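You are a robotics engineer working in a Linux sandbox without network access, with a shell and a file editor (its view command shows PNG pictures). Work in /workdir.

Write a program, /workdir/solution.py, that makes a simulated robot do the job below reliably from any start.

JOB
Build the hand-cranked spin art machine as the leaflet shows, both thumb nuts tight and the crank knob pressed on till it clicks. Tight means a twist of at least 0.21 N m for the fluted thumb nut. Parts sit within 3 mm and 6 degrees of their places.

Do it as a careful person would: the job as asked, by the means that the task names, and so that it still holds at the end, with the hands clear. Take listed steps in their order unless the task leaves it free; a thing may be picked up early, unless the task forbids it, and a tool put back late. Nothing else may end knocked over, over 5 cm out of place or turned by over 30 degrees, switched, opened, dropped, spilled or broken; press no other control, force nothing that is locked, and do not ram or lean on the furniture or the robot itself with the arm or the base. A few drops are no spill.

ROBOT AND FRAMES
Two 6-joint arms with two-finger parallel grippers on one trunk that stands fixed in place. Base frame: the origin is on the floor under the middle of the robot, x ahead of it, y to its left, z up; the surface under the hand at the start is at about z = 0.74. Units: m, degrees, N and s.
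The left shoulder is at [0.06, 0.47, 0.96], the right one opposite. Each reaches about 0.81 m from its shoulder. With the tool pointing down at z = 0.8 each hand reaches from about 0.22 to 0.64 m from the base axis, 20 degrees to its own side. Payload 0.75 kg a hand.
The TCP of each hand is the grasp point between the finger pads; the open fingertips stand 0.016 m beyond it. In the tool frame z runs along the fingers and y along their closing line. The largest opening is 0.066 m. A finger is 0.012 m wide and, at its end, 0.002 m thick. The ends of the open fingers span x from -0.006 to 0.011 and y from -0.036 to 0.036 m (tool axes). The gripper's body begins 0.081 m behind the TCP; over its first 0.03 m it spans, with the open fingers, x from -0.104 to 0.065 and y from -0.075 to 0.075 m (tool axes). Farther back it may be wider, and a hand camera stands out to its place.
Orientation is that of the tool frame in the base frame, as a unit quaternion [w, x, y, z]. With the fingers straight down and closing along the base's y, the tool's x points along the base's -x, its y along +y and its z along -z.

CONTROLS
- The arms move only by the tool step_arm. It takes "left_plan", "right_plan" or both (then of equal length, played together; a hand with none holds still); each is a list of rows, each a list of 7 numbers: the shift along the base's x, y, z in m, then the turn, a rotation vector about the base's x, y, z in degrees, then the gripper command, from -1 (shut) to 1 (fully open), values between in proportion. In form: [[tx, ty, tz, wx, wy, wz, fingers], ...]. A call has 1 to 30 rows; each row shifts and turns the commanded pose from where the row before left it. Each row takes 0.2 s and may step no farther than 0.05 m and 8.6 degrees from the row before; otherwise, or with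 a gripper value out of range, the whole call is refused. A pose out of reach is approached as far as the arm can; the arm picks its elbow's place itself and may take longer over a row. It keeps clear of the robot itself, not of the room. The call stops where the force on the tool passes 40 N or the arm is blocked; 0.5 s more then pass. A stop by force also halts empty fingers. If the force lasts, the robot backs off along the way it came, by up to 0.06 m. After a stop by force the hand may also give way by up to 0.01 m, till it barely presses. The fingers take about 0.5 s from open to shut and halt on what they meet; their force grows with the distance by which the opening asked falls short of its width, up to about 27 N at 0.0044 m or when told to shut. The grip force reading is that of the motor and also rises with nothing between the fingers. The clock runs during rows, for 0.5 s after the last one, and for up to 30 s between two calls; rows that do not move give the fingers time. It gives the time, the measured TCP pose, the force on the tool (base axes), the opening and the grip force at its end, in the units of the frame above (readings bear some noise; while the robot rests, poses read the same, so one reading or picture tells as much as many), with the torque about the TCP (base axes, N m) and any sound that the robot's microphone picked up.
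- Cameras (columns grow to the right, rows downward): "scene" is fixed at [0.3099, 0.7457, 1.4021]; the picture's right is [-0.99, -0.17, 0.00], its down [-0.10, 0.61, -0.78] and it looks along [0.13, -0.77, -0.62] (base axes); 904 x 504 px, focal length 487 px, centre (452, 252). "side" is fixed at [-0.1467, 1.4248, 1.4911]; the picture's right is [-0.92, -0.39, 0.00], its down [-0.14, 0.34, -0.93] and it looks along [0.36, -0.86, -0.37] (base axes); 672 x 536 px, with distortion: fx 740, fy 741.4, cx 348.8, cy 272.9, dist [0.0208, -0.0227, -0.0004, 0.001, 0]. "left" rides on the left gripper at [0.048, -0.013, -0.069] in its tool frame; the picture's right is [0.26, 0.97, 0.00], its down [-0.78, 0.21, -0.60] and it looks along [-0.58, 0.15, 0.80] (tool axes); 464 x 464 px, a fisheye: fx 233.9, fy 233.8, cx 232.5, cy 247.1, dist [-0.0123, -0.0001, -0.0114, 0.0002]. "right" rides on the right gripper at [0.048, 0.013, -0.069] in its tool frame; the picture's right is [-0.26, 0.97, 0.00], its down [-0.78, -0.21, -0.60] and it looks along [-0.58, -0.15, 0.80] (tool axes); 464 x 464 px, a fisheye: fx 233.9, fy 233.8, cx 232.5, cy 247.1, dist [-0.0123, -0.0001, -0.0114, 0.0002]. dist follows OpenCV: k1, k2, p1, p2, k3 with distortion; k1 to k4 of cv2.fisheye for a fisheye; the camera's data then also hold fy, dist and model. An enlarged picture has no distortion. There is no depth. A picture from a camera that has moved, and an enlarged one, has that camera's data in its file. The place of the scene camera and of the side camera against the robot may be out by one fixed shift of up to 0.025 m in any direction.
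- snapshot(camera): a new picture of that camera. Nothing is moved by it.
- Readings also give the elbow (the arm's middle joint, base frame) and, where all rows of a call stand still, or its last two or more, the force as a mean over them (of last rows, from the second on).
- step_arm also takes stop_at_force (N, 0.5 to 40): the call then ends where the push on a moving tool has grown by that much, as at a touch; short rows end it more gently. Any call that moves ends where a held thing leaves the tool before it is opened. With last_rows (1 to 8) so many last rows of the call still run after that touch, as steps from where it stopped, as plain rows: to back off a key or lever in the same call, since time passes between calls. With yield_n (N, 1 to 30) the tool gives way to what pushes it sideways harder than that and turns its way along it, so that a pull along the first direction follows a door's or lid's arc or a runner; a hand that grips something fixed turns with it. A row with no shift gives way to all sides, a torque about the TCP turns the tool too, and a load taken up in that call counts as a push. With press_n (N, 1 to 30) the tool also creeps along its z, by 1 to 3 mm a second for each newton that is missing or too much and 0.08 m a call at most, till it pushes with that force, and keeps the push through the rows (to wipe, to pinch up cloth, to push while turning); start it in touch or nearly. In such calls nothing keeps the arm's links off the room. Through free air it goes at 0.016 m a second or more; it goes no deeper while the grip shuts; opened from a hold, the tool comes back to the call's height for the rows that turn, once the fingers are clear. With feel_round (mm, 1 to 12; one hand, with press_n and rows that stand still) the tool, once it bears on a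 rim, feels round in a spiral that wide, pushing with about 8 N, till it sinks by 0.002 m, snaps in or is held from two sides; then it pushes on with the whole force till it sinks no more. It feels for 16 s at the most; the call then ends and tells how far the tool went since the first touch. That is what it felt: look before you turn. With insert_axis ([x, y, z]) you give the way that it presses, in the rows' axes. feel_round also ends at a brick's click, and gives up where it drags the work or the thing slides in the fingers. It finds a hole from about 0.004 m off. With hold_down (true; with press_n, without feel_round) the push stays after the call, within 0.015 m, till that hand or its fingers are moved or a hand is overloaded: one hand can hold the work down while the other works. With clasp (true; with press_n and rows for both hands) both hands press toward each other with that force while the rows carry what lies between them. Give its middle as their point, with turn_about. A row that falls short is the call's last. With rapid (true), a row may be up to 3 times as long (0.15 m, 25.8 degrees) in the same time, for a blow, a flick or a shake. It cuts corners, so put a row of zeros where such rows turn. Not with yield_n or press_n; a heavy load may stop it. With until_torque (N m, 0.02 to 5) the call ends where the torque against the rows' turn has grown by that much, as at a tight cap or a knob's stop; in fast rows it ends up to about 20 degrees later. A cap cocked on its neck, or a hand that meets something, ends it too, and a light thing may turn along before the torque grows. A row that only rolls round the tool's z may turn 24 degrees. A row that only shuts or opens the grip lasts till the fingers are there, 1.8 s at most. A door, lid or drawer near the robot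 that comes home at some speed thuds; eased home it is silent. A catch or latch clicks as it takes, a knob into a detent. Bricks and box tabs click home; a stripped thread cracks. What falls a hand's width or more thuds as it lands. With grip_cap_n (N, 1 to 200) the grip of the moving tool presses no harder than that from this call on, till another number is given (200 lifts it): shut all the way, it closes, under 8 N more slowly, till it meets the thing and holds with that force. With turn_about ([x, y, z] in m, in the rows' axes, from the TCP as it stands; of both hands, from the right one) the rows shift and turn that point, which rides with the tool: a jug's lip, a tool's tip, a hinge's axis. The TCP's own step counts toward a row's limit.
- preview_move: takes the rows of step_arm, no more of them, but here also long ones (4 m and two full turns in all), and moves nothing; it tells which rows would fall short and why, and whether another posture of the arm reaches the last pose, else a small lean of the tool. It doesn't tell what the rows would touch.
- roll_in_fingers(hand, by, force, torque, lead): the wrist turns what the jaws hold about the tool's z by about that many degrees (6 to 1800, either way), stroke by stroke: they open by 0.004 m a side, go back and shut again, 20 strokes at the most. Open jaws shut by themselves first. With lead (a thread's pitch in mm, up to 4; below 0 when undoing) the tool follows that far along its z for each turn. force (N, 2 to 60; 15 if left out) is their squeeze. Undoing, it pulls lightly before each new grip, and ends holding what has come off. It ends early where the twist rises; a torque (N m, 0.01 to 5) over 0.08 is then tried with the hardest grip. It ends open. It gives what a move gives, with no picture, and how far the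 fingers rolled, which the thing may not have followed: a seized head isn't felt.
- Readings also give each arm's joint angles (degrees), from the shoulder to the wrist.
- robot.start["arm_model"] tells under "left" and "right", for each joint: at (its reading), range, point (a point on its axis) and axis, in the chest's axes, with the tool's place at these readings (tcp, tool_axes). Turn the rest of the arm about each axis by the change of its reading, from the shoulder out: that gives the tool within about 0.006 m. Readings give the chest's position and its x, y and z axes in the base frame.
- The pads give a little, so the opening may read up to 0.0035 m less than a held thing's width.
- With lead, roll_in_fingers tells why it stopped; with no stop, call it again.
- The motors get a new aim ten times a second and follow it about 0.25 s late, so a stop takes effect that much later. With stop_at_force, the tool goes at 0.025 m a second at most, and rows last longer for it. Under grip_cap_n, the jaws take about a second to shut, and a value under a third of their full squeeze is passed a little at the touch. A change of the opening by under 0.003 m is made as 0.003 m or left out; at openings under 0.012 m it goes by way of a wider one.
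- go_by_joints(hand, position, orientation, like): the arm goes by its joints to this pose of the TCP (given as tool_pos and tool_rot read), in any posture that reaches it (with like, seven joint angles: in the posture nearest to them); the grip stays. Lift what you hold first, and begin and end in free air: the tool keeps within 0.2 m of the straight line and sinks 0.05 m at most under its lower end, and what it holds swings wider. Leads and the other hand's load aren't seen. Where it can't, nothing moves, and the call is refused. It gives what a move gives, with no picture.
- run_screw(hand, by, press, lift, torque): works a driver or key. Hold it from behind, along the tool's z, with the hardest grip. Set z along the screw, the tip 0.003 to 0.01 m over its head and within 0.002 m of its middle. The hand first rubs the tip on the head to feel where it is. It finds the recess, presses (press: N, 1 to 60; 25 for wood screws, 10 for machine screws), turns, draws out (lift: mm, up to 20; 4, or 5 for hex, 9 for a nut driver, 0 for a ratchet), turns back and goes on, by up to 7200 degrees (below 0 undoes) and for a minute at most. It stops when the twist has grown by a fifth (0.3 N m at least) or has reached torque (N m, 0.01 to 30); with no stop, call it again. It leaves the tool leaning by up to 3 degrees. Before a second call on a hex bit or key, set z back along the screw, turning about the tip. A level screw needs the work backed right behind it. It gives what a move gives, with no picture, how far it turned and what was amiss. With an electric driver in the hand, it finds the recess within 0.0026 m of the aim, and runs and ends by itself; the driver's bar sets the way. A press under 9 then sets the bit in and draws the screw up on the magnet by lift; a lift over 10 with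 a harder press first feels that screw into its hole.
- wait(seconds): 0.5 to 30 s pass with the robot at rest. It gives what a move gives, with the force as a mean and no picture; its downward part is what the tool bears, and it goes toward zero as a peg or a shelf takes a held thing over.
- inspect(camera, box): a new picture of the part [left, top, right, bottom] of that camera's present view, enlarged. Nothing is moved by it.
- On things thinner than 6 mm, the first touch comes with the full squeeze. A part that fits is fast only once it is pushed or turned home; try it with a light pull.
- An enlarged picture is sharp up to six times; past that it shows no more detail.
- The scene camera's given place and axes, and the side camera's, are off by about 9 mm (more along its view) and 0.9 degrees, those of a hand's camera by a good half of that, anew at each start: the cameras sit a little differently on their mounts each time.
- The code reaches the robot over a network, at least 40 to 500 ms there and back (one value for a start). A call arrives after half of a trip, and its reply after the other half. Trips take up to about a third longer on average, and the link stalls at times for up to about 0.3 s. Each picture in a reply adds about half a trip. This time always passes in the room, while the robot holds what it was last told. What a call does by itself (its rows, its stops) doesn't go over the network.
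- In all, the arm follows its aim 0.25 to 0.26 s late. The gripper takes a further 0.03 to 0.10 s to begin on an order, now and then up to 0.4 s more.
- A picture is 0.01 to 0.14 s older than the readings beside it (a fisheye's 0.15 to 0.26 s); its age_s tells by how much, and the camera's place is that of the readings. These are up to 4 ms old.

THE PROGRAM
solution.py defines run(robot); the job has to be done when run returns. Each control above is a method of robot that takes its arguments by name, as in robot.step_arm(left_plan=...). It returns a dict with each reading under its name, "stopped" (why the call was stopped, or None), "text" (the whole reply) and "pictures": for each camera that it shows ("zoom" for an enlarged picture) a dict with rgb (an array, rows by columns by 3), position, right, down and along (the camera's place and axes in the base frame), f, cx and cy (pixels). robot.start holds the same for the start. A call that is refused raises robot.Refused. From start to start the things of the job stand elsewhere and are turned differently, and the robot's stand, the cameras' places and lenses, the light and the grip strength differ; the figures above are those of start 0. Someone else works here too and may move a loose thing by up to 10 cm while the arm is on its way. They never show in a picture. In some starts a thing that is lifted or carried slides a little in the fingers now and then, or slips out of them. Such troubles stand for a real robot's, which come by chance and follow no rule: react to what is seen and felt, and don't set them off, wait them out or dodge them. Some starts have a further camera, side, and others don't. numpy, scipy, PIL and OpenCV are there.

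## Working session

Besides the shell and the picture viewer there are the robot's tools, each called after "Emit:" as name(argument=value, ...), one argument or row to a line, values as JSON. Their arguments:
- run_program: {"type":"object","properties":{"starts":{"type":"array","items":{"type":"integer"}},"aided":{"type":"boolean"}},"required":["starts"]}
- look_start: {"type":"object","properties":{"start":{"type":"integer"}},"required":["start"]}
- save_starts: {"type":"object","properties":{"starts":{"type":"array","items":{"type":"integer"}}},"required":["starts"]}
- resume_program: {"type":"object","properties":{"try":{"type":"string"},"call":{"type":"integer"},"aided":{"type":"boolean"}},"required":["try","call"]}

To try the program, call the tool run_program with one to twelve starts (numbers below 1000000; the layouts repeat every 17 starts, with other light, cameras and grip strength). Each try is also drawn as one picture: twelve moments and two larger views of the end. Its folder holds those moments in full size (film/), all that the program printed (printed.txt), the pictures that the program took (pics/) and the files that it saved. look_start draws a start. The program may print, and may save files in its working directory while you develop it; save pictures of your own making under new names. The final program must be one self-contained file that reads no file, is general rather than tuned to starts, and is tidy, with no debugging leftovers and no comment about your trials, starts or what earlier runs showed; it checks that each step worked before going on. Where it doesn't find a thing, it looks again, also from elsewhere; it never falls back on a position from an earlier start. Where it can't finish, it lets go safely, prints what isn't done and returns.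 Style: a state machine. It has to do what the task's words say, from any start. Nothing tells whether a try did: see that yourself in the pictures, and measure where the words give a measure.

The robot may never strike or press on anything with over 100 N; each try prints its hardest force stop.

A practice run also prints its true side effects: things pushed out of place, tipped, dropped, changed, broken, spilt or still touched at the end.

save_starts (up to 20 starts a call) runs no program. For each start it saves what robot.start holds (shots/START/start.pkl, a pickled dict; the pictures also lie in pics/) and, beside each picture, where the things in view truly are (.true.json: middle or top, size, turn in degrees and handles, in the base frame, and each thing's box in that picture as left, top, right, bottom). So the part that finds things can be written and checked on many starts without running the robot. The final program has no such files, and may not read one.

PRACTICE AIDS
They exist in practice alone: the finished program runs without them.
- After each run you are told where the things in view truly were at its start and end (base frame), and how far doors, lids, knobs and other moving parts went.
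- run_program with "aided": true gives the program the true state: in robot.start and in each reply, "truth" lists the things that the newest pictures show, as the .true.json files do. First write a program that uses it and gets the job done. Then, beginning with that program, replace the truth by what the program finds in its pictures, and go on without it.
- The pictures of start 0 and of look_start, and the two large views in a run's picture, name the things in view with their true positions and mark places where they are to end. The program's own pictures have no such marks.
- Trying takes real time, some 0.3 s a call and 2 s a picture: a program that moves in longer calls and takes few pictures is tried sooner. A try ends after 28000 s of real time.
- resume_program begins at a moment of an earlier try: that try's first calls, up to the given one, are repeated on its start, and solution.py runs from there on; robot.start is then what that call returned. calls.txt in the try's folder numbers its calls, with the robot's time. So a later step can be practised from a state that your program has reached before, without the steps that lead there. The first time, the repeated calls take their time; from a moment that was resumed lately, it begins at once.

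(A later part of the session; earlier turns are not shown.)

```bash
cd /workdir; cat dev/lg.py; for s in 51 53 54 55 57 58 61 63 64 65 66 67; do echo "== $s"; grep -E "SETBACK|CRASH|END|PUSH|REFUSED|snap|thud|crack|GIVE" runs/030_start$s/log.txt | cut -c1-170; done
```

```text
"""lg.py RUNGLOB [-v from to]: compact view of logs"""
import sys,glob,re,os
a=sys.argv[1:]
for f in sorted(glob.glob('/workdir/runs/%s*/log.txt'%a[0])):
    L=open(f).read().split('\n')
    if len(a)>1:
        lo,hi=int(a[1]),int(a[2])
        for l in L:
            m=re.match(r'(\d+) ',l)
            if l and (not m or lo<=int(m[1])<=hi) and (len(a)<4 or re.search(a[3],l)): print(re.sub(r' +',' ',re.sub(r'^(\d+) \d+s',r'\1',l)).replace('[ ','[').replace('-0. ','0 ').replace(' 0. ',' 0 ')[:int(os.environ.get('W',200))])
        continue
    out=[]; last=None
    for l in L:
        m=re.match(r'(\d+) (\d+)s (.*)',l)
        if not m:
            if l.strip(): out.append('\n   '+l[:200])
            continue
        n,t,x=int(m[1]),int(m[2]),m[3].strip()
        if x.startswith('CHOOSE'):
            d=int(x.split()[1])
            if d!=last: out.append('|%d@%d'%(d,n)); last=d
        elif 'injected' in x: pass
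        elif x.startswith(('SETBACK','REFUSED','CRASH','END')): out.append('\n   %d(%ds) %s\n  '%(n,t,x[:110]))
        elif x.startswith('twisted'): out.append('tw'+x[7:].replace(' True ',''))
        elif 'heard: snap' in x: out.append('snap')
        elif x.startswith('!') and 'torque grew' not in x: out.append('\n   %d %s\n  '%(n,x[:130]))
        elif x.startswith(('SEARCH','TOW','SET_DOWN','EASE','PUT_BACK','GIVE_UP','TOPPLE','PUSH')): out.append(x.split()[0].lower())
        elif x.startswith('DROP'): out.append('\n   %d %s'%(n,re.sub(r' +',' ',x)))
        elif x.startswith('feed') and x.count('(')>9 and 'False' in x: out.append('feed%d@%d'%(x.count('('),n))
        elif x.startswith('hold False'): out.append('nohold@%d'%n)
    o=re.sub(r'\n\s*\n','\n',' '.join(out)).rstrip().replace('set_down','sd'); o=re.sub(r'(\|\d+@\d+ +)+(?=\|)','',o); print(f.split('/')[-2],o)
== 51
510 752s   PUSH bridge ('right', array([   7.6, -139.8,   -0.1]), 'lean 28', False)
593 867s SETBACK the bridge does not go home
961 1485s SETBACK stopped in row 5 (left hand): the held thing left the tool; the commanded pose is now the measured one
1267 1978s   ! step_arm | heard: snap [([0.4943, -0.2158, 0.8672], [3.2, 2.1, 25.5])]
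1282 2006s END done 19 real 3933 cpu 191 rss 250
== 53
788 1446s SETBACK stopped in row 5 (left hand): the held thing left the tool; the commanded pose is now the measured one
900 1667s SETBACK the pink bottle does not go on
1185 2192s   ! step_arm | heard: snap [([0.3863, -0.1725, 0.8678], [2.2, 0.8, 18.5])]
1216 2260s END done 19 real 3863 cpu 256 rss 242
== 54
299 384s SETBACK the double gear does not go on
316 406s SETBACK the double gear does not go on
556 710s   PUSH bridge ('right', array([  -3.8, -139.9,   -0.2]), 'lean 20', False)
1264 1742s   ! step_arm | heard: snap [([0.474, -0.144, 0.8673], [6.8, 5.3, 19.2])]
1309 1832s END done 19 real 3483 cpu 251 rss 246
== 55
1168 1497s   ! step_arm | heard: snap [([0.449, -0.1807, 0.8676], [4.1, 4.0, 16.0])]
1206 1558s END done 19 real 3215 cpu 238 rss 246
== 57
1242 1588s   ! step_arm | heard: snap [([0.4873, -0.1217, 0.8684], [9.6, 8.5, 15.1])]
1283 1668s END done 19 real 3157 cpu 206 rss 246
== 58
934 1553s SETBACK stopped in row 6 (left hand): the held thing left the tool; the commanded pose is now the measured one
1113 1872s   ! step_arm | heard: snap [([0.365, -0.0369, 0.8726], [2.7, -0.2, 28.6])]
1129 1907s END done 19 real 3436 cpu 192 rss 249
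== 61
753 1182s GIVE_UP 11 teal bottle
756 1192s END done 11 real 2187 cpu 199 rss 196
== 63
1118 1430s   ! step_arm | heard: snap [([0.3852, -0.1239, 0.8685], [3.2, 3.9, 25.4])]
1134 1460s END done 19 real 2698 cpu 173 rss 246
== 64
1214 1636s   ! step_arm | heard: snap [([0.4351, -0.1213, 0.8679], [7.5, 6.6, 13.2])]
1252 1712s END done 19 real 3164 cpu 218 rss 247
== 65
1088 1438s   ! step_arm | heard: snap [([0.4355, -0.2379, 0.8684], [4.5, 1.9, 25.0])]
1127 1496s END done 19 real 2866 cpu 155 rss 247
== 66
1225 1880s   ! step_arm | heard: snap [([0.4307, -0.1356, 0.868], [4.0, 2.7, 26.0])]
1258 1940s END done 19 real 3543 cpu 203 rss 246
== 67
1009 1867s   ! step_arm | heard: thud | stopped in row 7 (left hand): the held thing left the tool; the commanded pose is now the measured one [([0.3559, 0.0312, 0.8928],
1009 1867s SETBACK stopped in row 7 (left hand): the held thing left the tool; the commanded pose is now the measured one
1035 1927s   PUSH cradle ('right', array([-84.9,  49. ,   0. ]), 'lean 12', False)
1370 2592s   ! step_arm | heard: snap [([0.4863, -0.0716, 0.8686], [8.0, 7.5, 24.3])]
1386 2631s END done 19 real 4266 cpu 236 rss 248
```

```bash
cd /workdir; python3 dev/lg.py 030; python3 dev/lg.py 030_start61 690 760
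```

```text
030_start51 |7@418 feed32@481 |8@486 push feed11@567 ease ease 
   593(867s) SETBACK the bridge does not go home
   |9@635 tw0.32 |10@714 sd tw0.35 |11@826 sd |13@940 
   961 ! step_arm | stopped in row 5 (left hand): the held thing left the tool; the commanded pose is now the measured one [([0.4151, 0.2
   961(1485s) SETBACK stopped in row 5 (left hand): the held thing left the tool; the commanded pose is now the measured one
   search |17@1114 sd |18@1186 sd snap |19@1273 
   1282(2006s) END done 19 real 3933 cpu 191 rss 250
030_start53 |4@245 feed13@289 ease ease |9@513 tw0.38 |10@590 sd tw0.46 |11@706 sd sd 
   788 ! step_arm | stopped in row 5 (left hand): the held thing left the tool; the commanded pose is now the measured one [([0.3326, 0.0
   788(1446s) SETBACK stopped in row 5 (left hand): the held thing left the tool; the commanded pose is now the measured one
   search sd |12@867 feed11@900 
   900(1667s) SETBACK the pink bottle does not go on
   |17@1064 sd |18@1142 snap |19@1191 
   1216(2260s) END done 19 real 3863 cpu 256 rss 242
030_start54 |4@254 feed21@299 
   299(384s) SETBACK the double gear does not go on
   feed10@316 
   316(406s) SETBACK the double gear does not go on
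   ease |5@356 ease ease |8@536 push |9@603 tw0.30 |10@696 sd tw0.32 |11@806 sd |12@882 sd |17@1105 sd |18@1177 sd snap |19@1270 
   1309(1832s) END done 19 real 3483 cpu 251 rss 246
030_start55 |4@252 feed11@289 ease |5@304 feed11@351 ease |8@469 ease ease |9@551 tw0.47 |10@634 sd tw0.32 |11@759 sd |17@1011 sd |18@1087 sd snap |19@1174 
   1206(1558s) END done 19 real 3215 cpu 238 rss 246
030_start57 |5@295 feed11@331 ease |9@536 tw0.46 |10@624 sd tw0.35 |11@737 sd |12@812 sd |13@882 ease |14@938 sd |15@1012 sd |18@1153 sd snap |19@1248 
   1283(1668s) END done 19 real 3157 cpu 206 rss 246
030_start58 |4@250 feed12@291 ease ease |8@455 search |9@511 tw0.35 |10@592 tw0.34 |11@672 sd |12@739 sd |16@917 
   934 ! step_arm | stopped in row 6 (left hand): the held thing left the tool; the commanded pose is now the measured one [([0.5151, 0.4
   934(1553s) SETBACK stopped in row 6 (left hand): the held thing left the tool; the commanded pose is now the measured one
   search |18@1009 search sd snap |19@1119 
   1129(1907s) END done 19 real 3436 cpu 192 rss 249
030_start61 |2@139 sd |9@483 tw0.37 |10@562 sd tw0.41 |11@682 give_up 
   756(1192s) END done 11 real 2187 cpu 199 rss 196
030_start63 |4@264 feed11@301 ease |7@406 sd |9@536 tw0.51 |10@622 sd tw0.38 |11@736 sd |17@997 sd |18@1067 snap |19@1124 
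   1134(1460s) END done 19 real 2698 cpu 173 rss 246
030_start64 |2@163 sd |5@322 ease |7@434 sd |9@562 tw0.43 |10@652 search sd tw0.36 |11@772 sd |14@913 sd |17@1055 sd |18@1132 sd snap |19@1220 
   1252(1712s) END done 19 real 3164 cpu 218 rss 247
030_start65 |4@245 feed18@302 ease |9@505 tw0.34 |10@589 sd tw0.36 |17@931 sd |18@1006 sd snap |19@1094 
   1127(1496s) END done 19 real 2866 cpu 155 rss 247
030_start66 |4@254 ease ease |9@520 tw0.41 |10@602 sd tw0.34 |11@715 sd sd |12@814 sd |14@914 sd |17@1070 sd |18@1144 sd snap |19@1231 
   1258(1940s) END done 19 real 3543 cpu 203 rss 246
030_start67 |2@183 search |4@295 feed15@351 ease |5@367 sd |9@616 tw0.42 |10@698 tw0.37 |11@781 sd |12@854 sd |14@956 sd 
   1009 ! step_arm | heard: thud | stopped in row 7 (left hand): the held thing left the tool; the commanded pose is now the measured one 
   1009(1867s) SETBACK stopped in row 7 (left hand): the held thing left the tool; the commanded pose is now the measured one
   search push sd topple search |15@1112 sd |17@1212 sd |18@1281 search sd snap |19@1376 
   1386(2631s) END done 19 real 4266 cpu 236 rss 248
692 obs r d [0. 0 0. 0 0. 0.] ~base:0
692 obs r d [-2. -0.7 -0.3 0.1 0 -0.1] canvas:100 ~pink bottle:0 cradle:90 teal bottle:64
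693 obs r d [-0.2 0 -0.1 0 0 0. ] teal bottle:83
693 plan 4.7 left knob [258. 107.4] lean 3 spot [552.1 364.2] tilt 87 cpu 3.9
693 CHOOSE 11 teal bottle
693 plan 4.7 left knob [258. 107.4] lean 3 spot [552.1 364.2] tilt 87 cpu 3.7
693 APPROACH 11 teal bottle
698 obs l d [0. 0 0.1 0 0 0. ] knob:100
699 obs l d [0 0.1 -0.2 0 0 0. ] knob:99
699 plan 2.4 right teal bottle [223.1 -332. ] lean 4 spot [252.1 34.2] tilt 0 cpu 1.9
699 CHOOSE 11 teal bottle
699 plan 2.4 right teal bottle [223.1 -332. ] lean 4 spot [252.1 34.2] tilt 0 cpu 2.0
699 APPROACH 11 teal bottle
704 obs r d [0. 0 0. 0 0. 0.] ~base:0
704 obs r d [-0.1 -0.1 0.1 0 -0.1 0 ] ~canvas:100 ~pink bottle:0 cradle:91 teal bottle:68
705 obs r d [0. 0 -0.2 0 0 0 ] teal bottle:83
705 plan 4.7 left knob [258. 107.4] lean 3 spot [432.1 304.2] tilt 87 cpu 3.9
705 CHOOSE 11 teal bottle
705 plan 4.7 left knob [258. 107.4] lean 3 spot [432.1 304.2] tilt 87 cpu 3.9
705 APPROACH 11 teal bottle
710 obs l d [0.1 0 0.1 0 0 0. ] knob:100
711 obs l d [0 0.1 -0.1 0 0 0 ] knob:98
711 plan 2.4 right teal bottle [223.2 -332.1] lean 4 spot [252.1 34.2] tilt 0 cpu 2.0
711 CHOOSE 11 teal bottle
711 plan 2.4 right teal bottle [223.2 -332.1] lean 4 spot [252.1 34.2] tilt 0 cpu 2.0
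711 APPROACH 11 teal bottle
716 obs r d [0. 0 0. 0 0. 0.] ~base:0
716 obs r d [-0.2 -0.1 0.1 0 -0.1 0 ] ~canvas:100 ~pink bottle:0 cradle:87 teal bottle:63
717 obs r d [0 0 0 0 0 0.] teal bottle:82
717 plan 4.7 left knob [258. 107.4] lean 3 spot [552.1 364.1] tilt 87 cpu 4.0
717 CHOOSE 11 teal bottle
717 plan 4.7 left knob [258. 107.4] lean 3 spot [552.1 364.1] tilt 87 cpu 4.0
717 APPROACH 11 teal bottle
722 obs l d [0. 0 0.1 0 0 0. ] knob:100
723 obs l d [0 0.1 -0.1 0 0 0. ] knob:99
723 plan 2.4 right teal bottle [223.2 -332.2] lean 4 spot [252.1 34.1] tilt 0 cpu 2.2
723 CHOOSE 11 teal bottle
723 plan 2.4 right teal bottle [223.2 -332.2] lean 4 spot [252.1 34.1] tilt 0 cpu 2.0
723 APPROACH 11 teal bottle
728 obs r d [0. 0 0. 0 0. 0.] ~base:0
728 obs r d [0 0 0 0 0 -0.] ~canvas:95 ~pink bottle:0 cradle:84 teal bottle:69
729 obs r d [0 0 -0.1 0 0 0 ] teal bottle:83
729 plan 4.7 left knob [258. 107.4] lean 3 spot [552.1 394.1] tilt 87 cpu 4.4
729 CHOOSE 11 teal bottle
729 plan 4.7 left knob [258. 107.4] lean 3 spot [552.1 394.1] tilt 87 cpu 4.2
729 APPROACH 11 teal bottle
734 obs l d [0. 0 0 0 0 -0.] knob:100
735 obs l d [0 0 -0.1 0 0. 0 ] knob:97
735 plan 2.4 right teal bottle [223.2 -332.2] lean 4 spot [252.1 34.1] tilt 0 cpu 2.1
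735 CHOOSE 11 teal bottle
735 plan 2.4 right teal bottle [223.2 -332.2] lean 4 spot [252.1 34.1] tilt 0 cpu 2.2
735 APPROACH 11 teal bottle
740 obs r d [0. 0 0. 0 0. 0.] ~base:0
740 obs r d [0 -0.1 0 0. 0 0 ] canvas:100 ~pink bottle:0 cradle:89 teal bottle:71
741 obs r d [0. 0 0 0 0 -0.] teal bottle:85
741 plan 4.7 left knob [258. 107.4] lean 3 spot [552.1 394.1] tilt 87 cpu 4.0
741 CHOOSE 11 teal bottle
741 plan 4.7 left knob [258. 107.4] lean 3 spot [552.1 394.1] tilt 87 cpu 4.2
741 APPROACH 11 teal bottle
746 obs l d [0. 0 0 0 0 0.] knob:100
747 obs l d [0 0 -0.1 0 0 0. ] knob:98
747 plan 2.4 right teal bottle [223.2 -332.2] lean 4 spot [252.1 34.1] tilt 0 cpu 2.2
747 CHOOSE 11 teal bottle
747 plan 2.4 right teal bottle [223.2 -332.2] lean 4 spot [252.1 34.1] tilt 0 cpu 2.2
747 APPROACH 11 teal bottle
752 obs r d [0. 0 0. 0 0. 0.] ~base:0
752 obs r d [-0.1 0 0.1 0 0 0 ] ~canvas:100 ~pink bottle:0 cradle:84 teal bottle:73
753 obs r d [0 0 -0.1 0 0 0 ] teal bottle:85
753 plan 4.7 left knob [258. 107.4] lean 3 spot [552.1 394.1] tilt 87 cpu 4.1
753 GIVE_UP 11 teal bottle
755 FINISH 11 teal bottle
756 END done 11 real 2187 cpu 199 rss 196
```

```bash
cd /workdir; W=330 python3 dev/lg.py 030_start51 545 636; echo; W=420 python3 dev/lg.py 030_start51 440 486 'feed|hold|sink|home'
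```

```text
545 hold True 68 moved(tool) [0 0 0.1 0 -0.2 0 ] open 26.7
545 obs r d [0 0 0.2 0 -0.1 0 ] base:91
546 sink to 29.0 [0.1 0.4 30.1 0.4 -0.1 -0.4]
547 sink to 25.0 [-0.5 -0.4 24.8 -0.1 0.2 -0.2]
548 home 0.7 in 1 [-0.1 0 -0.3 -0.1 0 0.2]
556 feed to 15.0 True (-0.2 -0.2|20.9)(1.5 1.2|21.4)(0.2 0.5|20.6)(1.1 0.8|18.0)(0.9 -1.2|18.2)(0.7 -0.2|17.2)(0.3 -0.0|16.0)(-0.5 -0.9|14.3) [-0.1 -0.1 -0.2] F [-2.8 -4.4 1.7]
567 feed to 1.0 False (0.6 -0.1|11.9)(0.8 0.1|10.2)(0.8 0.0|8.7)(0.7 0.1|7.7)(0.6 0.2|6.1)(0.9 0.1|5.3)(1.0 0.1|5.0)(0.9 0.1|4.8)(0.9 0.1|5.1)(0.9 0.2|4.8)(0.9 0.4|4.7) [0.2 -0.3 0 ] F [-9.5 -11.9 6.7]
568 sink to 7.7 [-0.4 0.2 5.7 0 0.2 -0.2]
571 hold True 63 moved(tool) [0.1 0.1 -0.1 -0.3 0.2 0.1] open 26.7
572 sink to 7.7 [0.6 0 7.9 -0.2 0.1 0 ]
575 home 0.7 in 3 [0.4 0 0 -0.1 0.2 -0.1]
575 EASE 0.0
582 feed to 1.0 False (0.3 0.1|6.1)(0.5 0.1|5.7)(0.9 0.1|4.8)(1.0 0.1|4.9)(1.0 0.1|4.9)(1.1 0.0|4.8)(1.0 0.1|4.8) [0.2 -0.3 0 ] F [-7.8 -9.4 5. ]
583 sink to 7.8 [-1. -0.4 4.4 0 0.3 -0.1]
586 hold True 63 moved(tool) [0.1 0.1 -0.2 -0.1 0.2 0.1] open 26.7
587 sink to 7.8 [0.4 0 7.2 0.1 0.2 0 ]
587 EASE 0.0
593 feed to 1.0 False (0.5 0.1|5.8)(0.6 0.2|4.7)(0.6 0.2|5.0)(0.9 0.2|4.9)(0.8 0.2|5.0)(0.9 0.3|4.7) [0.1 -0.3 0 ] F [-8. -6.2 9.8]
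593 SETBACK the bridge does not go home
593 RECOVER 8 bridge
594 CARRY 8 bridge
595 INSERT 8 bridge
598 hold True 70 moved(tool) [0. 0.3 -3. 2.7 0.7 0 ] open 26.7
598 obs r d [-0.1 0.2 -0.4 0 0 0 ] base:87
599 sink to 45.0 [2.4 0.9 48.1 0.3 -0.4 0 ]
600 sink to 41.0 [1. -0.8 41.5 0.3 -0.3 -0.4]
603 home 1.1 in 3 [-0.7 -0.7 -0.3 0.1 0.1 -0.1]
606 feed to 31.0 True (0.5 -0.1|39.2)(-0.4 -2.3|34.7)(-0.5 -1.7|31.7) [-0.5 0.3 0.1] F [-8.2 -7.3 1.8]
609 hold True 68 moved(tool) [0 -0.4 3. -2.8 -0.8 0 ] open 26.7
609 obs r d [-0.1 0 0.1 0 0 0 ] base:89
610 sink to 25.0 [0.1 -1.3 24.5 -0.4 0.3 0.1]
613 home 1.8 in 3 [1.4 0.9 0.8 0 -0.2 0 ]
622 feed to 15.0 True (0.5 1.0|24.9)(-0.1 -0.9|21.0)(0.4 0.2|21.3)(0.4 -0.2|19.4)(0.3 0.0|19.0)(-0.1 -0.4|18.1)(-0.1 0.6|17.6)(-0.8 -0.4|16.6)(-0.3 -1.5|14.9) [-0.3 0.2 0 ] F [-11.1 -10.9 0.7]
630 feed to 1.0 True (0.5 0.0|12.9)(0.6 0.0|11.1)(-0.0 0.4|9.0)(-0.0 0.2|8.2)(-0.2 -0.2|4.4)(0.5 0.3|3.8)(0.3 -0.1|2.3)(-0.0 -0.0|1.3) [0.1 0.1 0 ] F [6.6 7.6 -1.3]
630 RELEASE 8 bridge
632 CHECK 8 bridge
635 obs r d [0. 0 -0.1 0 0 0 ] base:82
635 alone bridge 94 [-0.1 0 0.9 0 0 -0.2]
635 CHOOSE 9 nut
635 plan 0.4 right nut [340.6 -334. ] lean 0 seat cpu 0.6
635 APPROACH 9 nut

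440 sink to 67.0 [0 -0.2 64.7 0 0 0.1]
441 sink to 63.0 [-0.2 -0.1 62.6 0 0 0.1]
449 feed to 53.0 True (0.1 -0.3|62.3)(-0.0 -0.2|60.5)(-0.9 0.2|58.8)(-0.8 0.4|57.8)(-0.5 0.2|57.4)(-0.2 0.2|55.0)(-0.0 0.1|54.1)(0.0 0.1|54.0) [0.2 0.1 -0.3] F [-7.3 7.5 1.7]
481 feed to 1.0 False (0.5 -0.8|51.4)(-0.1 0.3|46.2)(0.7 -0.6|46.1)(0.3 -0.4|43.3)(-0.0 0.4|41.1)(0.6 0.3|38.1)(-0.3 -0.8|35.3)(0.4 -0.9|34.1)(0.3 -0.7|31.9)(-0.0 -0.1|29.0)(-0.1 -0.1|28.3)(-0.1 -0.1|26.7)(0.5 -0.3|25.3)(0.1 -0.2|23.2)(0.0 -0.1|20.3)(0.5 -0.6|18.9)(0.1 -0.2|17.0)(0.6 -0.7|16.4)(0.6 -0.7|14.8)(0.6 -0.5|14.0)(-0.0 -0.1|12.1)(0.3 -0.8|10.8)(-0.1 -0.7|8.6)(-0.2 -0.5|8.1)(-0.1 -0.4|6.7)(0.5 -0.3|5.2)(0.8 
```

```bash
cd /workdir; W=400 python3 dev/lg.py 030_start54 254 356 'plan|feed|hold|sink|home|SETB|obs|EASE|alone'; echo; W=300 python3 dev/lg.py 030_start53 867 925 'plan|feed|hold|sink|home|SETB|obs|EASE|alone'
```

```text
254 obs r d [0. 0 0.1 0 0 0 ] base:73
254 alone crank gear 78 [0.1 -0.4 0.4 -0.4 0.1 -1.3]
254 plan 0.7 right double gear [673.9 -481.8] lean 14 seat cpu 0.4
257 obs r d [0.5 0 0.1 0 0 0 ] double gear:85
258 obs r d [0.1 0 -0.2 0 0. 0 ] double gear:82
258 plan 0.3 right double gear [673.5 -481.6] lean 14 seat cpu 0.2
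262 obs r d [0.2 -0.1 -0.2 0 0. 0 ] double gear:82
265 home 0.8 in 2 [0.4 -0.5 0.9 -0.1 0.3 0.1]
267 home 0.6 in 1 [0.2 0.5 0.2 0.2 -0.1 0.1]
272 hold True 85 moved(tool) [0.2 -0.1 0 0.4 0.1 0.4] open 20.6
276 hold True 73 moved(tool) [0. 0.3 0.2 0.2 -0.4 3.5] open 20.4
276 obs r d [0 -0.2 0.1 0 0 0 ] base:78
277 sink to 29.0 [0.3 -0.3 30.5 0 -0.2 0 ]
278 home 0.3 in 1 [0.1 -0.3 0 -0.2 0.1 0 ]
299 feed to 19.0 False (1.2 0.8|28.1)(0.4 0.2|27.9)(0.2 0.0|27.5)(1.1 0.4|26.4)(0.6 0.3|26.2)(0.6 0.2|26.1)(0.5 0.1|25.8)(0.5 0.1|25.4)(0.5 -0.4|24.9)(0.6 -0.4|24.8)(0.3 -0.6|24.6)(0.4 -0.5|24.6)(0.5 -0.5|24.7)(0.5 -0.5|24.7)(0.5 -0.4|24.7)(0.5 -0.4|24.7)(0.5 -0.5|24.7)(1.0 0.5|24.8)(0.9 0.5|24.7)(0.8 0.4|24.4)(0.9 0.4|24.4) [-0.5 0.2 0 ] F [-8. -10. 6.8]
299 SETBACK the double gear does not go on
304 hold True 73 moved(tool) [1.1 0.2 -0.3 -0.4 2.3 0.9] open 20.3
304 obs r d [0 0 0.1 0 0 0 ] base:80
305 sink to 33.0 [-1.3 -1.2 26.5 -0.4 0.4 0 ]
306 home 0.5 in 1 [0. 0.1 0.9 0 0.1 0 ]
316 feed to 19.0 False (-0.1 -0.3|25.3)(0.1 -0.2|25.3)(-0.1 -0.4|25.2)(0.1 -0.4|25.2)(0.3 -0.3|25.3)(0.2 -0.4|25.1)(0.9 0.1|25.2)(0.6 -0.0|25.0)(0.6 -0.1|25.0)(0.6 0.0|25.0) [-0.3 -0.2 -0.3] F [-16.4 -18. 5.9]
316 SETBACK the double gear does not go on
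321 hold True 73 moved(tool) [0.4 0.1 -0.1 0 0.8 0.3] open 20.3
321 obs r d [-0.1 0 0.1 0 0 0 ] base:78
322 sink to 33.0 [-1.9 0.8 31.9 0 0.1 0.1]
323 sink to 29.0 [1.2 1.7 29.8 0.1 -0.2 0.2]
324 home 0.5 in 1 [0.1 0 0.5 -0.4 0.1 0.1]
330 feed to 19.0 True (0.7 0.2|28.4)(0.8 1.3|28.6)(0.1 -1.3|24.7)(0.1 -1.1|22.4)(0.0 -1.0|20.1)(-0.1 -1.0|19.4) [-1. 0.6 0.2] F [-8.9 -9.8 4.3]
336 feed to 1.0 False (0.1 -1.1|17.3)(-0.1 -0.9|15.4)(-0.0 -0.9|15.4)(0.1 -0.6|15.3)(0.2 0.3|15.1)(0.1 0.5|15.1) [0. 1.4 -2.5] F [6.6 4.4 9.5]
337 sink to 18.1 [0.3 0.6 15.3 0 0.1 -0.1]
340 hold True 70 moved(tool) [1.9 0.1 -0.7 0.2 4. 0.9] open 20.3
341 sink to 18.1 [-0.2 -0.7 15.3 -0.2 0.1 0.1]
344 home 1.2 in 3 [-0.2 -0.7 -1.9 -0.2 0.1 0 ]
344 EASE -13.0
351 feed to 1.0 True (-0.2 -0.9|13.1)(-0.0 -0.7|11.9)(-0.1 -0.5|8.6)(0.1 -0.5|8.3)(0.0 -0.5|8.3)(0.1 -0.9|3.8)(0.1 -0.8|1.6) [0.3 -0.2 0.1] F [-7.3 -7.5 3.8]
351 RELEASE 4 double gear
356 obs r d [0.1 0 0.2 0 0 0 ] base:80
356 alone double gear 67 [0.1 -0.9 0 0. -0.1 0.4]
356 alone double gear 67 [0. -0.9 -5.7 0.1 0.1 -8.5]
356 alone double gear 23 [-0.4 -0.3 -6.1 -1.6 -0.1 -4.6]
356 alone double gear 8 [0.1 0.2 -0.1 -0.2 0.1 1.4]
356 alone double gear 6 [0.3 0.1 -0.1 0 0.2 -5.2]
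356 plan 1.6 right spindle gear [520.1 -548. ] lean 24 seat cpu 0.4

867 obs l d [0.2 0 0. -0.1 0 0.1] base:82 bridge:79
867 alone teal bottle 99 [0 0.3 0 0.1 0.1 0 ]
867 plan 0.8 left pink bottle [272.4 -121.1] lean 14 seat cpu 0.4
870 obs l d [-1.6 -0.9 0.8 -0.3 0.1 -0.1] base:86
870 obs l d [2.4 -0.2 0.8 -0.1 -0.1 0.2] ~canvas:87 pink bottle:87 cradle:86
871 obs l d [0.3 -0.3 0 0 0 0. ] pink bottle:88
871 plan 0.4 left pink bottle [272.3 -120.9] lean 14 seat cpu 0.3
875 obs l d [0 -0.2 0.3 0 0.1 0 ] pink bottle:81
878 home 1.0 in 1 [-0.2 0.6 1.6 0 0.2 0.3]
883 hold True 82 moved(tool) [0.9 0.1 2.4 0.1 0.9 -0.1] open 17.6
887 hold True 87 moved(tool) [4.5 -1.4 -1.2 0.9 3.9 -0.7] open 17.6
887 obs l d [0.3 0.4 -0.1 0 0.1 0.1] base:76 bridge:66
888 sink to 22.3 [0.4 -0.7 22.6 -0.2 -0.1 0.2]
889 sink to 18.3 [-0.1 0.4 18.2 0 0. 0.2]
900 feed to 8.3 False (-0.8 1.3|15.1)(-0.7 0.7|13.7)(-0.1 0.2|13.8)(0.2 0.1|13.7)(0.3 -0.1|13.6)(0.6 -0.8|13.7)(2.3 -3.4|14.2)(1.4 -1.7|13.8)(0.0 -0.9|13.8)(2.2 -2.7|14.1)(1.9 -2.1|14.0) [0. -0.1 0.1] F [5.8 -7.5 3. ]
900 SETBACK the pink bottle does not go on
905 hold True 85 moved(tool) [-4.2 0.8 0.5 -0.7 -3.8 0.4] open 17.6
905 obs l d [0.3 -0.4 0.4 -0.1 0 0.1] base:70 bridge:68
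906 sink to 22.3 [-1.1 -1.2 22.5 0 0.1 0.3]
907 sink to 18.3 [-0.4 -0.7 18.6 -0.2 0 0.3]
914 feed to 8.3 True (-0.6 0.5|16.7)(0.2 0.6|14.4)(0.5 -1.0|13.8)(-0.4 -0.6|11.2)(-0.4 -0.4|11.1)(-0.1 -0.7|10.6)(-0.5 0.5|8.2) [0.3 0.3 0.3] F [-2.6 2.7 2.4]
916 feed to 1.0 True (-0.0 0.4|4.7)(0.2 -0.6|2.0) [0.3 0.3 0.2] F [-2.1 2.4 4.6]
916 RELEASE 12 pink bottle
921 obs l d [0.1 0.1 0.2 0 0 0 ] base:78 bridge:75
921 alone pink bottle 63 [-0.1 1. 1.1 0.2 -0.4 0 ]
921 alone pink bottle 69 [-1.1 1.4 -4.2 0.4 0.3 0 ]
921 alone pink bottle 32 [0.7 0.7 -2. -0.2 -1.4 0 ]
921 plan 0.9 left bowl [298.3 331.8] lean 0 seat cpu 0.2
924 obs l d [0. 0 0. 0 0. 0.] ~base:0
924 obs l d [-1. 0.2 -1.1 -0.1 0 0 ] bowl:95 crank arm:86 ring:92
925 obs l d [-0.3 0.2 -0.2 0 0 0 ] bowl:91
925 plan 0.6 left bowl [298.4 331.8] lean 0 seat cpu 0.2
```

```bash
cd /workdir; W=160 python3 dev/lg.py 030_start54 625 700 'roll|twisted|torque'; cat src/g_arm.py
```

```text
633 roll 159 -> 153.2 twist 0.03 open 27.7 [-0.8 -0.1 16.1]
639 roll 315 -> 153.7 twist 0.09 open 27.7 [-3. -0.3 16.4]
645 roll 314 -> 153.6 twist -0.01 open 27.7 [-3.8 0.8 14.5]
651 roll 315 -> 153.4 twist 0.09 open 27.7 [-3.1 2.9 14.1]
657 roll 314 -> 153.5 twist -0.03 open 27.8 [-3.8 2.4 14.2]
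663 roll 315 -> 153.4 twist -0.03 open 27.7 [-3. 3.4 11.4]
668 roll 314 -> 153.4 twist -0.01 open 27.7 [-3.3 2.5 10.4]
674 ! step_arm | stopped in row 7 (right hand): the torque grew by the amount asked; the commanded pose is now the measured one [([0.4686, -0.1838, 0.8252], [0.
675 roll 1 -> -34.0 twist -0.27 open 27.7 [-5. -2.2 9.2]
676 roll 1 -> -34.1 twist -0.08 open 27.7 [-5.1 -2.2 9.3]
677 roll 1 -> -34.0 twist 0.12 open 27.7 [-5.1 -2.2 9.2]
678 roll 1 -> -33.8 twist 0.21 open 27.7 [-5. -2.2 9.1]
679 roll 1 -> -32.9 twist 0.31 open 27.7 [-5.1 -2.1 9.1]
680 roll 1 -> -31.6 twist 0.34 open 27.7 [-5. -2. 9.2]
681 roll 1 -> -30.5 twist 0.40 open 27.7 [-5. -2.2 9.2]
682 twisted True 0.30
from f_belief import *


# ---------------------------------------------------------------- one arm: its calibration, its moves and its camera

OPEN, TIP, PAD = 0.066, 0.016, np.array([0.0007, 0.0, 0.012])


class Setback(Exception):
    """A step did not work out."""


class Stopped(Setback):
    """The robot cut a move short."""


class Arm:
    """Works in true hand poses. Its error is made of joint offsets, the stand's twist, the hand's twist and a drift."""

    OFFSETS, STAND, WRIST, DRIFT = slice(0, 6), slice(6, 12), slice(12, 18), slice(18, 24)
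    SPREAD = np.r_[1.2, 0.8, 1.0, 3.5, 2.5, 3.5, np.diag(spread([1.5, 1.5, 3], 0.15)), np.diag(spread(1, 0.3)),
                   np.diag(spread(0.7, 0.15))]
    FINGER_FRAME = shift(0.0027, 0, -0.0015)
    DEAD_BAND = np.array([0.12, 0.8, 0.36, 0.08, 0.2, 0.17])
    JITTER = np.array([0.04, 0.06, 0.1, 0.05, 0.08, 0.06])

    def __init__(self, robot, side, belief):
        self.robot, self.side, self.belief = robot, side, belief
        self.error = np.zeros(len(self.SPREAD))
        belief.reset(self, np.diag(self.SPREAD))
        self.lead = np.outer([-1, 1], self.DEAD_BAND)
        self.way = np.zeros(6)
        self.asked, self.held, self.grasp = OPEN, None, None
        self.parked, self.clicked, self.astray = False, False, True
        self.read(robot.start)
        self.aim = forward(side, self.q - self.sag(self.q))[0]
        self.looked_at = self.q
        self.view, self.white = View(robot.start["pictures"][side]), None
        self.mount = inv(forward(side, self.q)[0]) @ self.view.given

    # -- calibration

    def correct(self, change):
        self.error += change

    def frames(self):
        stand = twisted(shift(*shoulder(self.side)), self.error[self.STAND]) @ shift(*-shoulder(self.side))
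        return stand, twisted(self.FINGER_FRAME, self.error[self.WRIST] + self.error[self.DRIFT])

    def hand_at(self, q):
        stand, wrist = self.frames()
        return stand @ forward(self.side, q + self.error[self.OFFSETS])[0] @ wrist

    def joints_for(self, hands):
        stand, wrist = self.frames()
        return inverse(self.side, inv(stand) @ hands @ inv(wrist)) - self.error[self.OFFSETS]

    def reach(self, hands):
        """From the shoulder to the wrist."""
        stand, wrist = self.frames()
        return (inv(stand) @ hands @ inv(wrist) @ shift(z=-HAND))[..., :3, 3] - shoulder(self.side)

    @property
    def hand(self):
        return self.hand_at(self.q)

    @property
    def camera(self):
        return self.hand @ self.mount

    def sensitivity(self, point):
        """The twist about a point that rides on the hand, for each part of the error."""
        hand, points, axes = forward(self.side, self.q + self.error[self.OFFSETS])

        def turns(about, pivots):
            return np.vstack([np.cross(about, point - pivots).T, about.T])

        def frame(about, pivot):
            return np.hstack([np.vstack([about.T, np.zeros((3, 3))]), turns(about, pivot)])
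        wrist = frame(hand[:3, :3].T, hand[:3, 3])
        return np.hstack([np.radians(turns(axes, points)), frame(np.eye(3), shoulder(self.side)), wrist, wrist])

    def calibrate_mount(self):
        """Finds the camera's true place on the hand from the open fingers. Tells whether that worked."""
        self.white = None
        views = [self.picture(), self.picture([132, 110, 332, 310])]
        hand = pose(tool_rotation(0), (0, 0, 1))
        things, camera = hand_things(hand, OPEN), hand @ self.mount
        for used, mm, degrees in ((views[:1], 6, 0.5), (views, 1.5, 0.3)):
            fit = Fit(used, camera, things[:2], things, np.vstack([spread(mm, degrees), np.zeros((12, 6))]), rounds=5)
            camera = fit.camera
        if fit.overall > 0.6:
            self.mount = inv(hand) @ camera
        return fit.overall > 0.6

    # -- readings and pictures

    def read(self, reply):
        """Takes the joint angles from a reply, sharpened by the finer readings of the tool and the elbow."""
        side = self.side
        q = np.delete(reply[side + "_joint angles"], 2).astype(float)
        tool, points, axes = forward(side, q)
        elbow = np.radians(np.cross(axes, points[2] - points).T) * [1, 1, 0, 0, 0, 0]
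        off = difference(pose(quat_matrix(reply[side + "_tool_rot"]), reply[side + "_tool_pos"]), tool)
        weight = 1 / np.repeat([0.035, 0.035, 1e-4, 7e-4, 3e-4], 3)
        self.q = q + np.linalg.lstsq(np.vstack([np.eye(6), jacobian(side, q), elbow]) * weight[:, None],
                                     np.r_[np.zeros(6), off, reply[side + "_elbow"] - points[2]] * weight, rcond=None)[0]
        self.opening, self.force, self.moment = (np.array(reply[f"{side}_{name}"]) for name in ("opening", "force", "moment"))
        self.clicked |= any(word in reply["text"].partition("heard")[2] for word in ("click", "snap"))
        self.reply = reply

    def rest(self, seconds=0.5):
        self.read(self.robot.wait(seconds=seconds))

    def picture(self, box=None):
        travel = np.linalg.norm(self.q - self.looked_at)
        kept = np.ones(len(self.error))
        kept[self.DRIFT] = np.exp(-travel / 30)
        self.belief.fade(self, kept, np.diag(self.SPREAD * np.sqrt(1 - kept ** 2)))
        self.error, self.looked_at = self.error * kept, self.q
        if box is None:
            self.view = View(self.robot.snapshot(camera=self.side)["pictures"][self.side], self.white)
            self.white = self.view.white
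            return self.view
        return View(self.robot.inspect(camera=self.side, box=[int(x) for x in box])["pictures"]["zoom"], self.white)

    def pixels(self, points):
        return self.view.project(apply(inv(self.camera), np.atleast_2d(points)))

    def close_up(self, points, margin=10):
        """An enlarged picture of the part of the view that shows these points."""
        pixels = np.clip(self.pixels(points), 0, self.view.size)
        half = np.clip(np.ptp(pixels, axis=0).max() / 2 + margin, 40, 120)
        middle = np.clip((pixels.min(0) + pixels.max(0)) / 2, half, self.view.size - half)
        return self.picture([*middle - half, *middle + half])

    def own_things(self):
        """What of the hand and its load may hide things."""
        hand = self.hand
        if self.held:
            self.held.pose = hand @ inv(self.grasp)
        return hand_things(hand, self.opening + 0.001 * bool(self.held)) + [self.held] * bool(self.held)

    # -- moves

    @staticmethod
    def sag(q):
        upper, fore = np.sin(np.radians(q[1] + 11)), np.sin(np.radians(q[1] + q[2]))
        return np.array([0, 0.8 * upper + 0.53 * fore, 0.45 * fore, 0, 0, 0])

    def take_aim(self):
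        """Once track of the commanded pose is lost, sets it outright to where the hand is."""
        if self.astray:
            self.lead, self.way = np.outer([-1, 1], self.DEAD_BAND), np.zeros(6)
            aim = self.command(np.maximum(self.q, (-180, -180, 30, -180, -180, -180)))
            self.read(self.robot.go_by_joints(hand=self.side, position=aim[:3, 3].tolist(),
                                              orientation=matrix_quat(aim[:3, :3]).tolist(),
                                              like=np.insert(self.q, 2, 0).tolist()))
            self.aim, self.astray = aim, False

    def send(self, aims, **options):
        """Commands these poses in turn, one a row."""
        rows = []
        for aim in aims:
            step = difference(aim, self.aim)
            parts = int(max(np.linalg.norm(step[:3]) / 0.049, np.linalg.norm(step[3:]) / np.radians(8.5))) + 1
            rows += [np.r_[step[:3], np.degrees(step[3:])] / parts] * parts
            self.aim = aim
        if not self.play(rows, **options):
            raise Stopped("the arm does not get there")

    def play(self, rows, **options):
        """Plays shifts and turns with the opening that is asked. Tells whether no row fell short."""
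        rows = np.c_[rows, np.full(len(rows), 2 * self.asked / OPEN - 1)]
        for first in range(0, len(rows), 30):
            reply = self.robot.step_arm(**{self.side + "_plan": rows[first:first + 30].tolist()}, **options)
            self.read(reply)
            if reply["stopped"] or "out of reach" in reply["text"]:
                self.aim, self.way, self.astray = forward(self.side, self.q)[0], np.zeros(6), True
                if reply["stopped"]:
                    raise Stopped(reply["stopped"])
                return False
        return True

    def command(self, q):
        """The pose to ask for so that the joints come to rest at these angles."""
        lead = self.lead.mean(0) + self.way * (self.lead[1] - self.lead[0]) / 2
        return forward(self.side, q - self.sag(q) + lead)[0]

    def follow(self, path, free=True, **options):
        """Goes through joint angles, leading each joint by its dead band. Moves in free air teach it the bands."""
        aims, last = [], self.q
        for q in path:
            moving = np.abs(q - last) > 0.02
            self.way = np.where(moving, np.sign(q - last), self.way * 0.5)
            aims.append(self.command(q))
            last = np.where(moving, q, last)
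        # The robot leaves out very small turns; a slight roll and its undoing make it take the last pose in full.
        roll = pose(rot_z(0.6 * SIDES[self.side] * (1 if self.way[5] > 0 else -1)))
        self.send(aims[:-1] + [aims[-1] @ roll, aims[-1]], **options)
        if free and np.linalg.norm(self.reach(self.hand)) < 0.592:
            miss = np.clip(self.q - path[-1], -1, 1) * (np.abs(self.way) > 0.9)
            self.lead -= miss * np.where(np.outer([-1, 1], self.way) > 0, 0.5, 0.3)
            middle, band = self.lead.mean(0), (self.lead[1] - self.lead[0]) / 2
            self.lead = middle + np.outer([-1, 1], np.clip(band, 0.5 * self.DEAD_BAND, 1.6 * self.DEAD_BAND))
            self.astray |= np.abs(middle).max() > 1.2

    def glide(self, hands, pace=0.035, **options):
        """Goes through hand poses that lie close together, at about this pace a row, easing in and out."""
        steps = np.array([difference(b, a) for a, b in zip(hands, hands[1:])])
        effort = np.maximum(np.linalg.norm(steps[:, :3], axis=1) / pace, np.linalg.norm(steps[:, 3:], axis=1) / 0.125)
        done = np.r_[0, np.cumsum(effort + 1e-6)]
        count = int(np.ceil(done[-1] + min(done[-1], 1.5)))
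        speed = np.minimum(np.minimum(np.arange(count) + 1.5, count - np.arange(count)), 2.5)
        joints = self.joints_for(np.array(hands))
        stops = np.cumsum(speed) / speed.sum() * done[-1]
        self.follow(np.array([np.interp(stops, done, joints[:, j]) for j in range(6)]).T, **options)

    def line(self, goal, pace=0.02, **options):
        self.glide(straight(self.hand, goal), pace, **options)

    def miss(self, goal, point):
        """The twist that takes a point of the hand to where the goal puts it."""
        return difference(goal @ shift(*point), self.hand @ shift(*point))

    def nudge(self, goal, point, lever=0.06, **options):
        """One small move toward the goal. Only joints that help are moved, and they are spared a change of direction."""
        weight = np.array([1, 1, 0.5, lever, lever, lever])
        off = self.miss(goal, point) * weight
        J = self.sensitivity(apply(self.hand, point))[:, self.OFFSETS] * weight[:, None]
        offers = []
        for used in (np.arange(1, 64)[:, None] >> np.arange(6)) & 1 > 0:
            change = np.zeros(6)
            change[used] = np.linalg.solve(J[:, used].T @ J[:, used] + 5e-8 * np.eye(used.sum()), J[:, used].T @ off)
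            jitter = used * np.where(change * self.way > 0, self.JITTER, self.JITTER + 0.15 * self.DEAD_BAND)
            offers.append((np.sum((off - J @ change) ** 2) + np.sum((J * jitter) ** 2) + 5e-8 * change @ change, change))
        self.follow([self.q + min(offers, key=lambda offer: offer[0])[1]], **options)

    def home_in(self, goal, point, within=0.0005, lever=0.06, tries=6, **options):
        """Nudges the hand till a point of it is where the goal puts it. Gives what is left."""
        for attempt in range(tries + 1):
            off = np.linalg.norm(self.miss(goal, point) * [1, 1, 0.5, lever, lever, lever])
            if off < within or attempt == tries:
                return off
            self.nudge(goal, point, lever, **options)

    @property
    def rolled(self):
        """How far the hand is turned about its own axis."""
        return -SIDES[self.side] * self.q[5]

    @property
    def twist(self):
        """The torque that the hand exerts about its own axis."""
        return -self.moment @ self.hand[:3, 2]

    def roll(self, degrees, pace, **options):
        """Turns the hand about its own axis, which takes the last joint alone."""
        count = int(abs(degrees) / pace) + 1
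        self.aim = self.aim @ pose(rot_z(degrees))
        self.play([np.r_[0, 0, 0, self.aim[:3, 2] * degrees / count]] * count, **options)

    def grip(self, opening):
        self.asked = float(np.clip(opening, 0, OPEN))
        self.play(np.zeros((1, 6)))


def straight(start, goal):
    step = difference(goal, start)
    count = int(max(np.linalg.norm(step[:3]) / 0.01, np.linalg.norm(step[3:]) / 0.06)) + 1
    return [twisted(start, step * k / count) for k in range(count + 1)]
```

```bash
cd /workdir; for s in 51 53 54 55 57 58 63 64 65 66 67; do echo "$s: $(grep -E ' turn ' runs/030_start$s/log.txt | sed 's/^[0-9]* [0-9]*s *turn//' | tr '\n' ';')"; done; W=200 python3 dev/lg.py 030_start66 1226 1260
```

```text
51:  crank arm True -0.4; cradle True 0.0;
53:  crank arm True -5.1; crank arm True -0.3; cradle True 1.2;
54:  crank arm True -0.2; cradle True -22.4; crank arm True -0.1; cradle False -0.0; cradle False -0.0;
55:  crank arm True 1.7; cradle True -8.9; crank arm True 1.6; cradle True -0.3;
57:  crank arm True 1.2; cradle True -11.4; crank arm True 1.3; cradle True -0.1;
58:  crank arm True -0.8; cradle True 0.5;
63:  crank arm True 0.8; cradle True -0.9;
64:  crank arm True 0.1; cradle True -8.7; crank arm True 0.0; cradle True -0.2;
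65:  crank arm False 2.8; crank arm True 55.1; crank arm True 4.3; crank arm False 4.3; crank arm True 6.1; crank arm False 6.1; crank arm True 4.3; cradle True 1.4;
66:  crank arm True 6.3; crank arm True 1.5; cradle True -0.5;
67:  crank arm True 2.3; cradle True 0.0;
1228 CHECK 18 knob
1231 obs r d [0 0 -0.1 0 0. 0 ] base:94 bridge:87 bowl:79 ring:83 crank arm:91
1231 alone knob 84 [-0.1 -0.1 -0.2 1.5 0 0 ]
1231 CHOOSE 19 knob
1231 STRAIGHTEN 19 knob
1234 obs r d [0.1 0.1 0.3 0 0 0 ] base:95 bridge:92 bowl:63 ring:72
1235 turn crank arm True 6.3
1238 obs r d [-0.1 -0.1 -0.2 0 0 0. ] base:93 bridge:78 bowl:71 ring:73
1241 obs r d [0.1 0 0 0. 0 0 ] base:96 bridge:80 bowl:98 ~ring:100 crank arm:96
1246 home 0.8 in 1 [0.7 -0.1 0.2 0 0.3 -0.2]
1248 STRAIGHTEN 19 knob
1251 obs r d [0.1 0.2 0.3 0.1 0 0 ] base:93 bridge:90 bowl:59 ring:74
1252 turn crank arm True 1.5
1256 obs l d [0.2 -0.1 0 0 0 0 ] base:88 bridge:82 ~bowl:50 ring:78
1257 turn cradle True -0.5
1257 FINISH 19 knob
1258 END done 19 real 3543 cpu 203 rss 246
```

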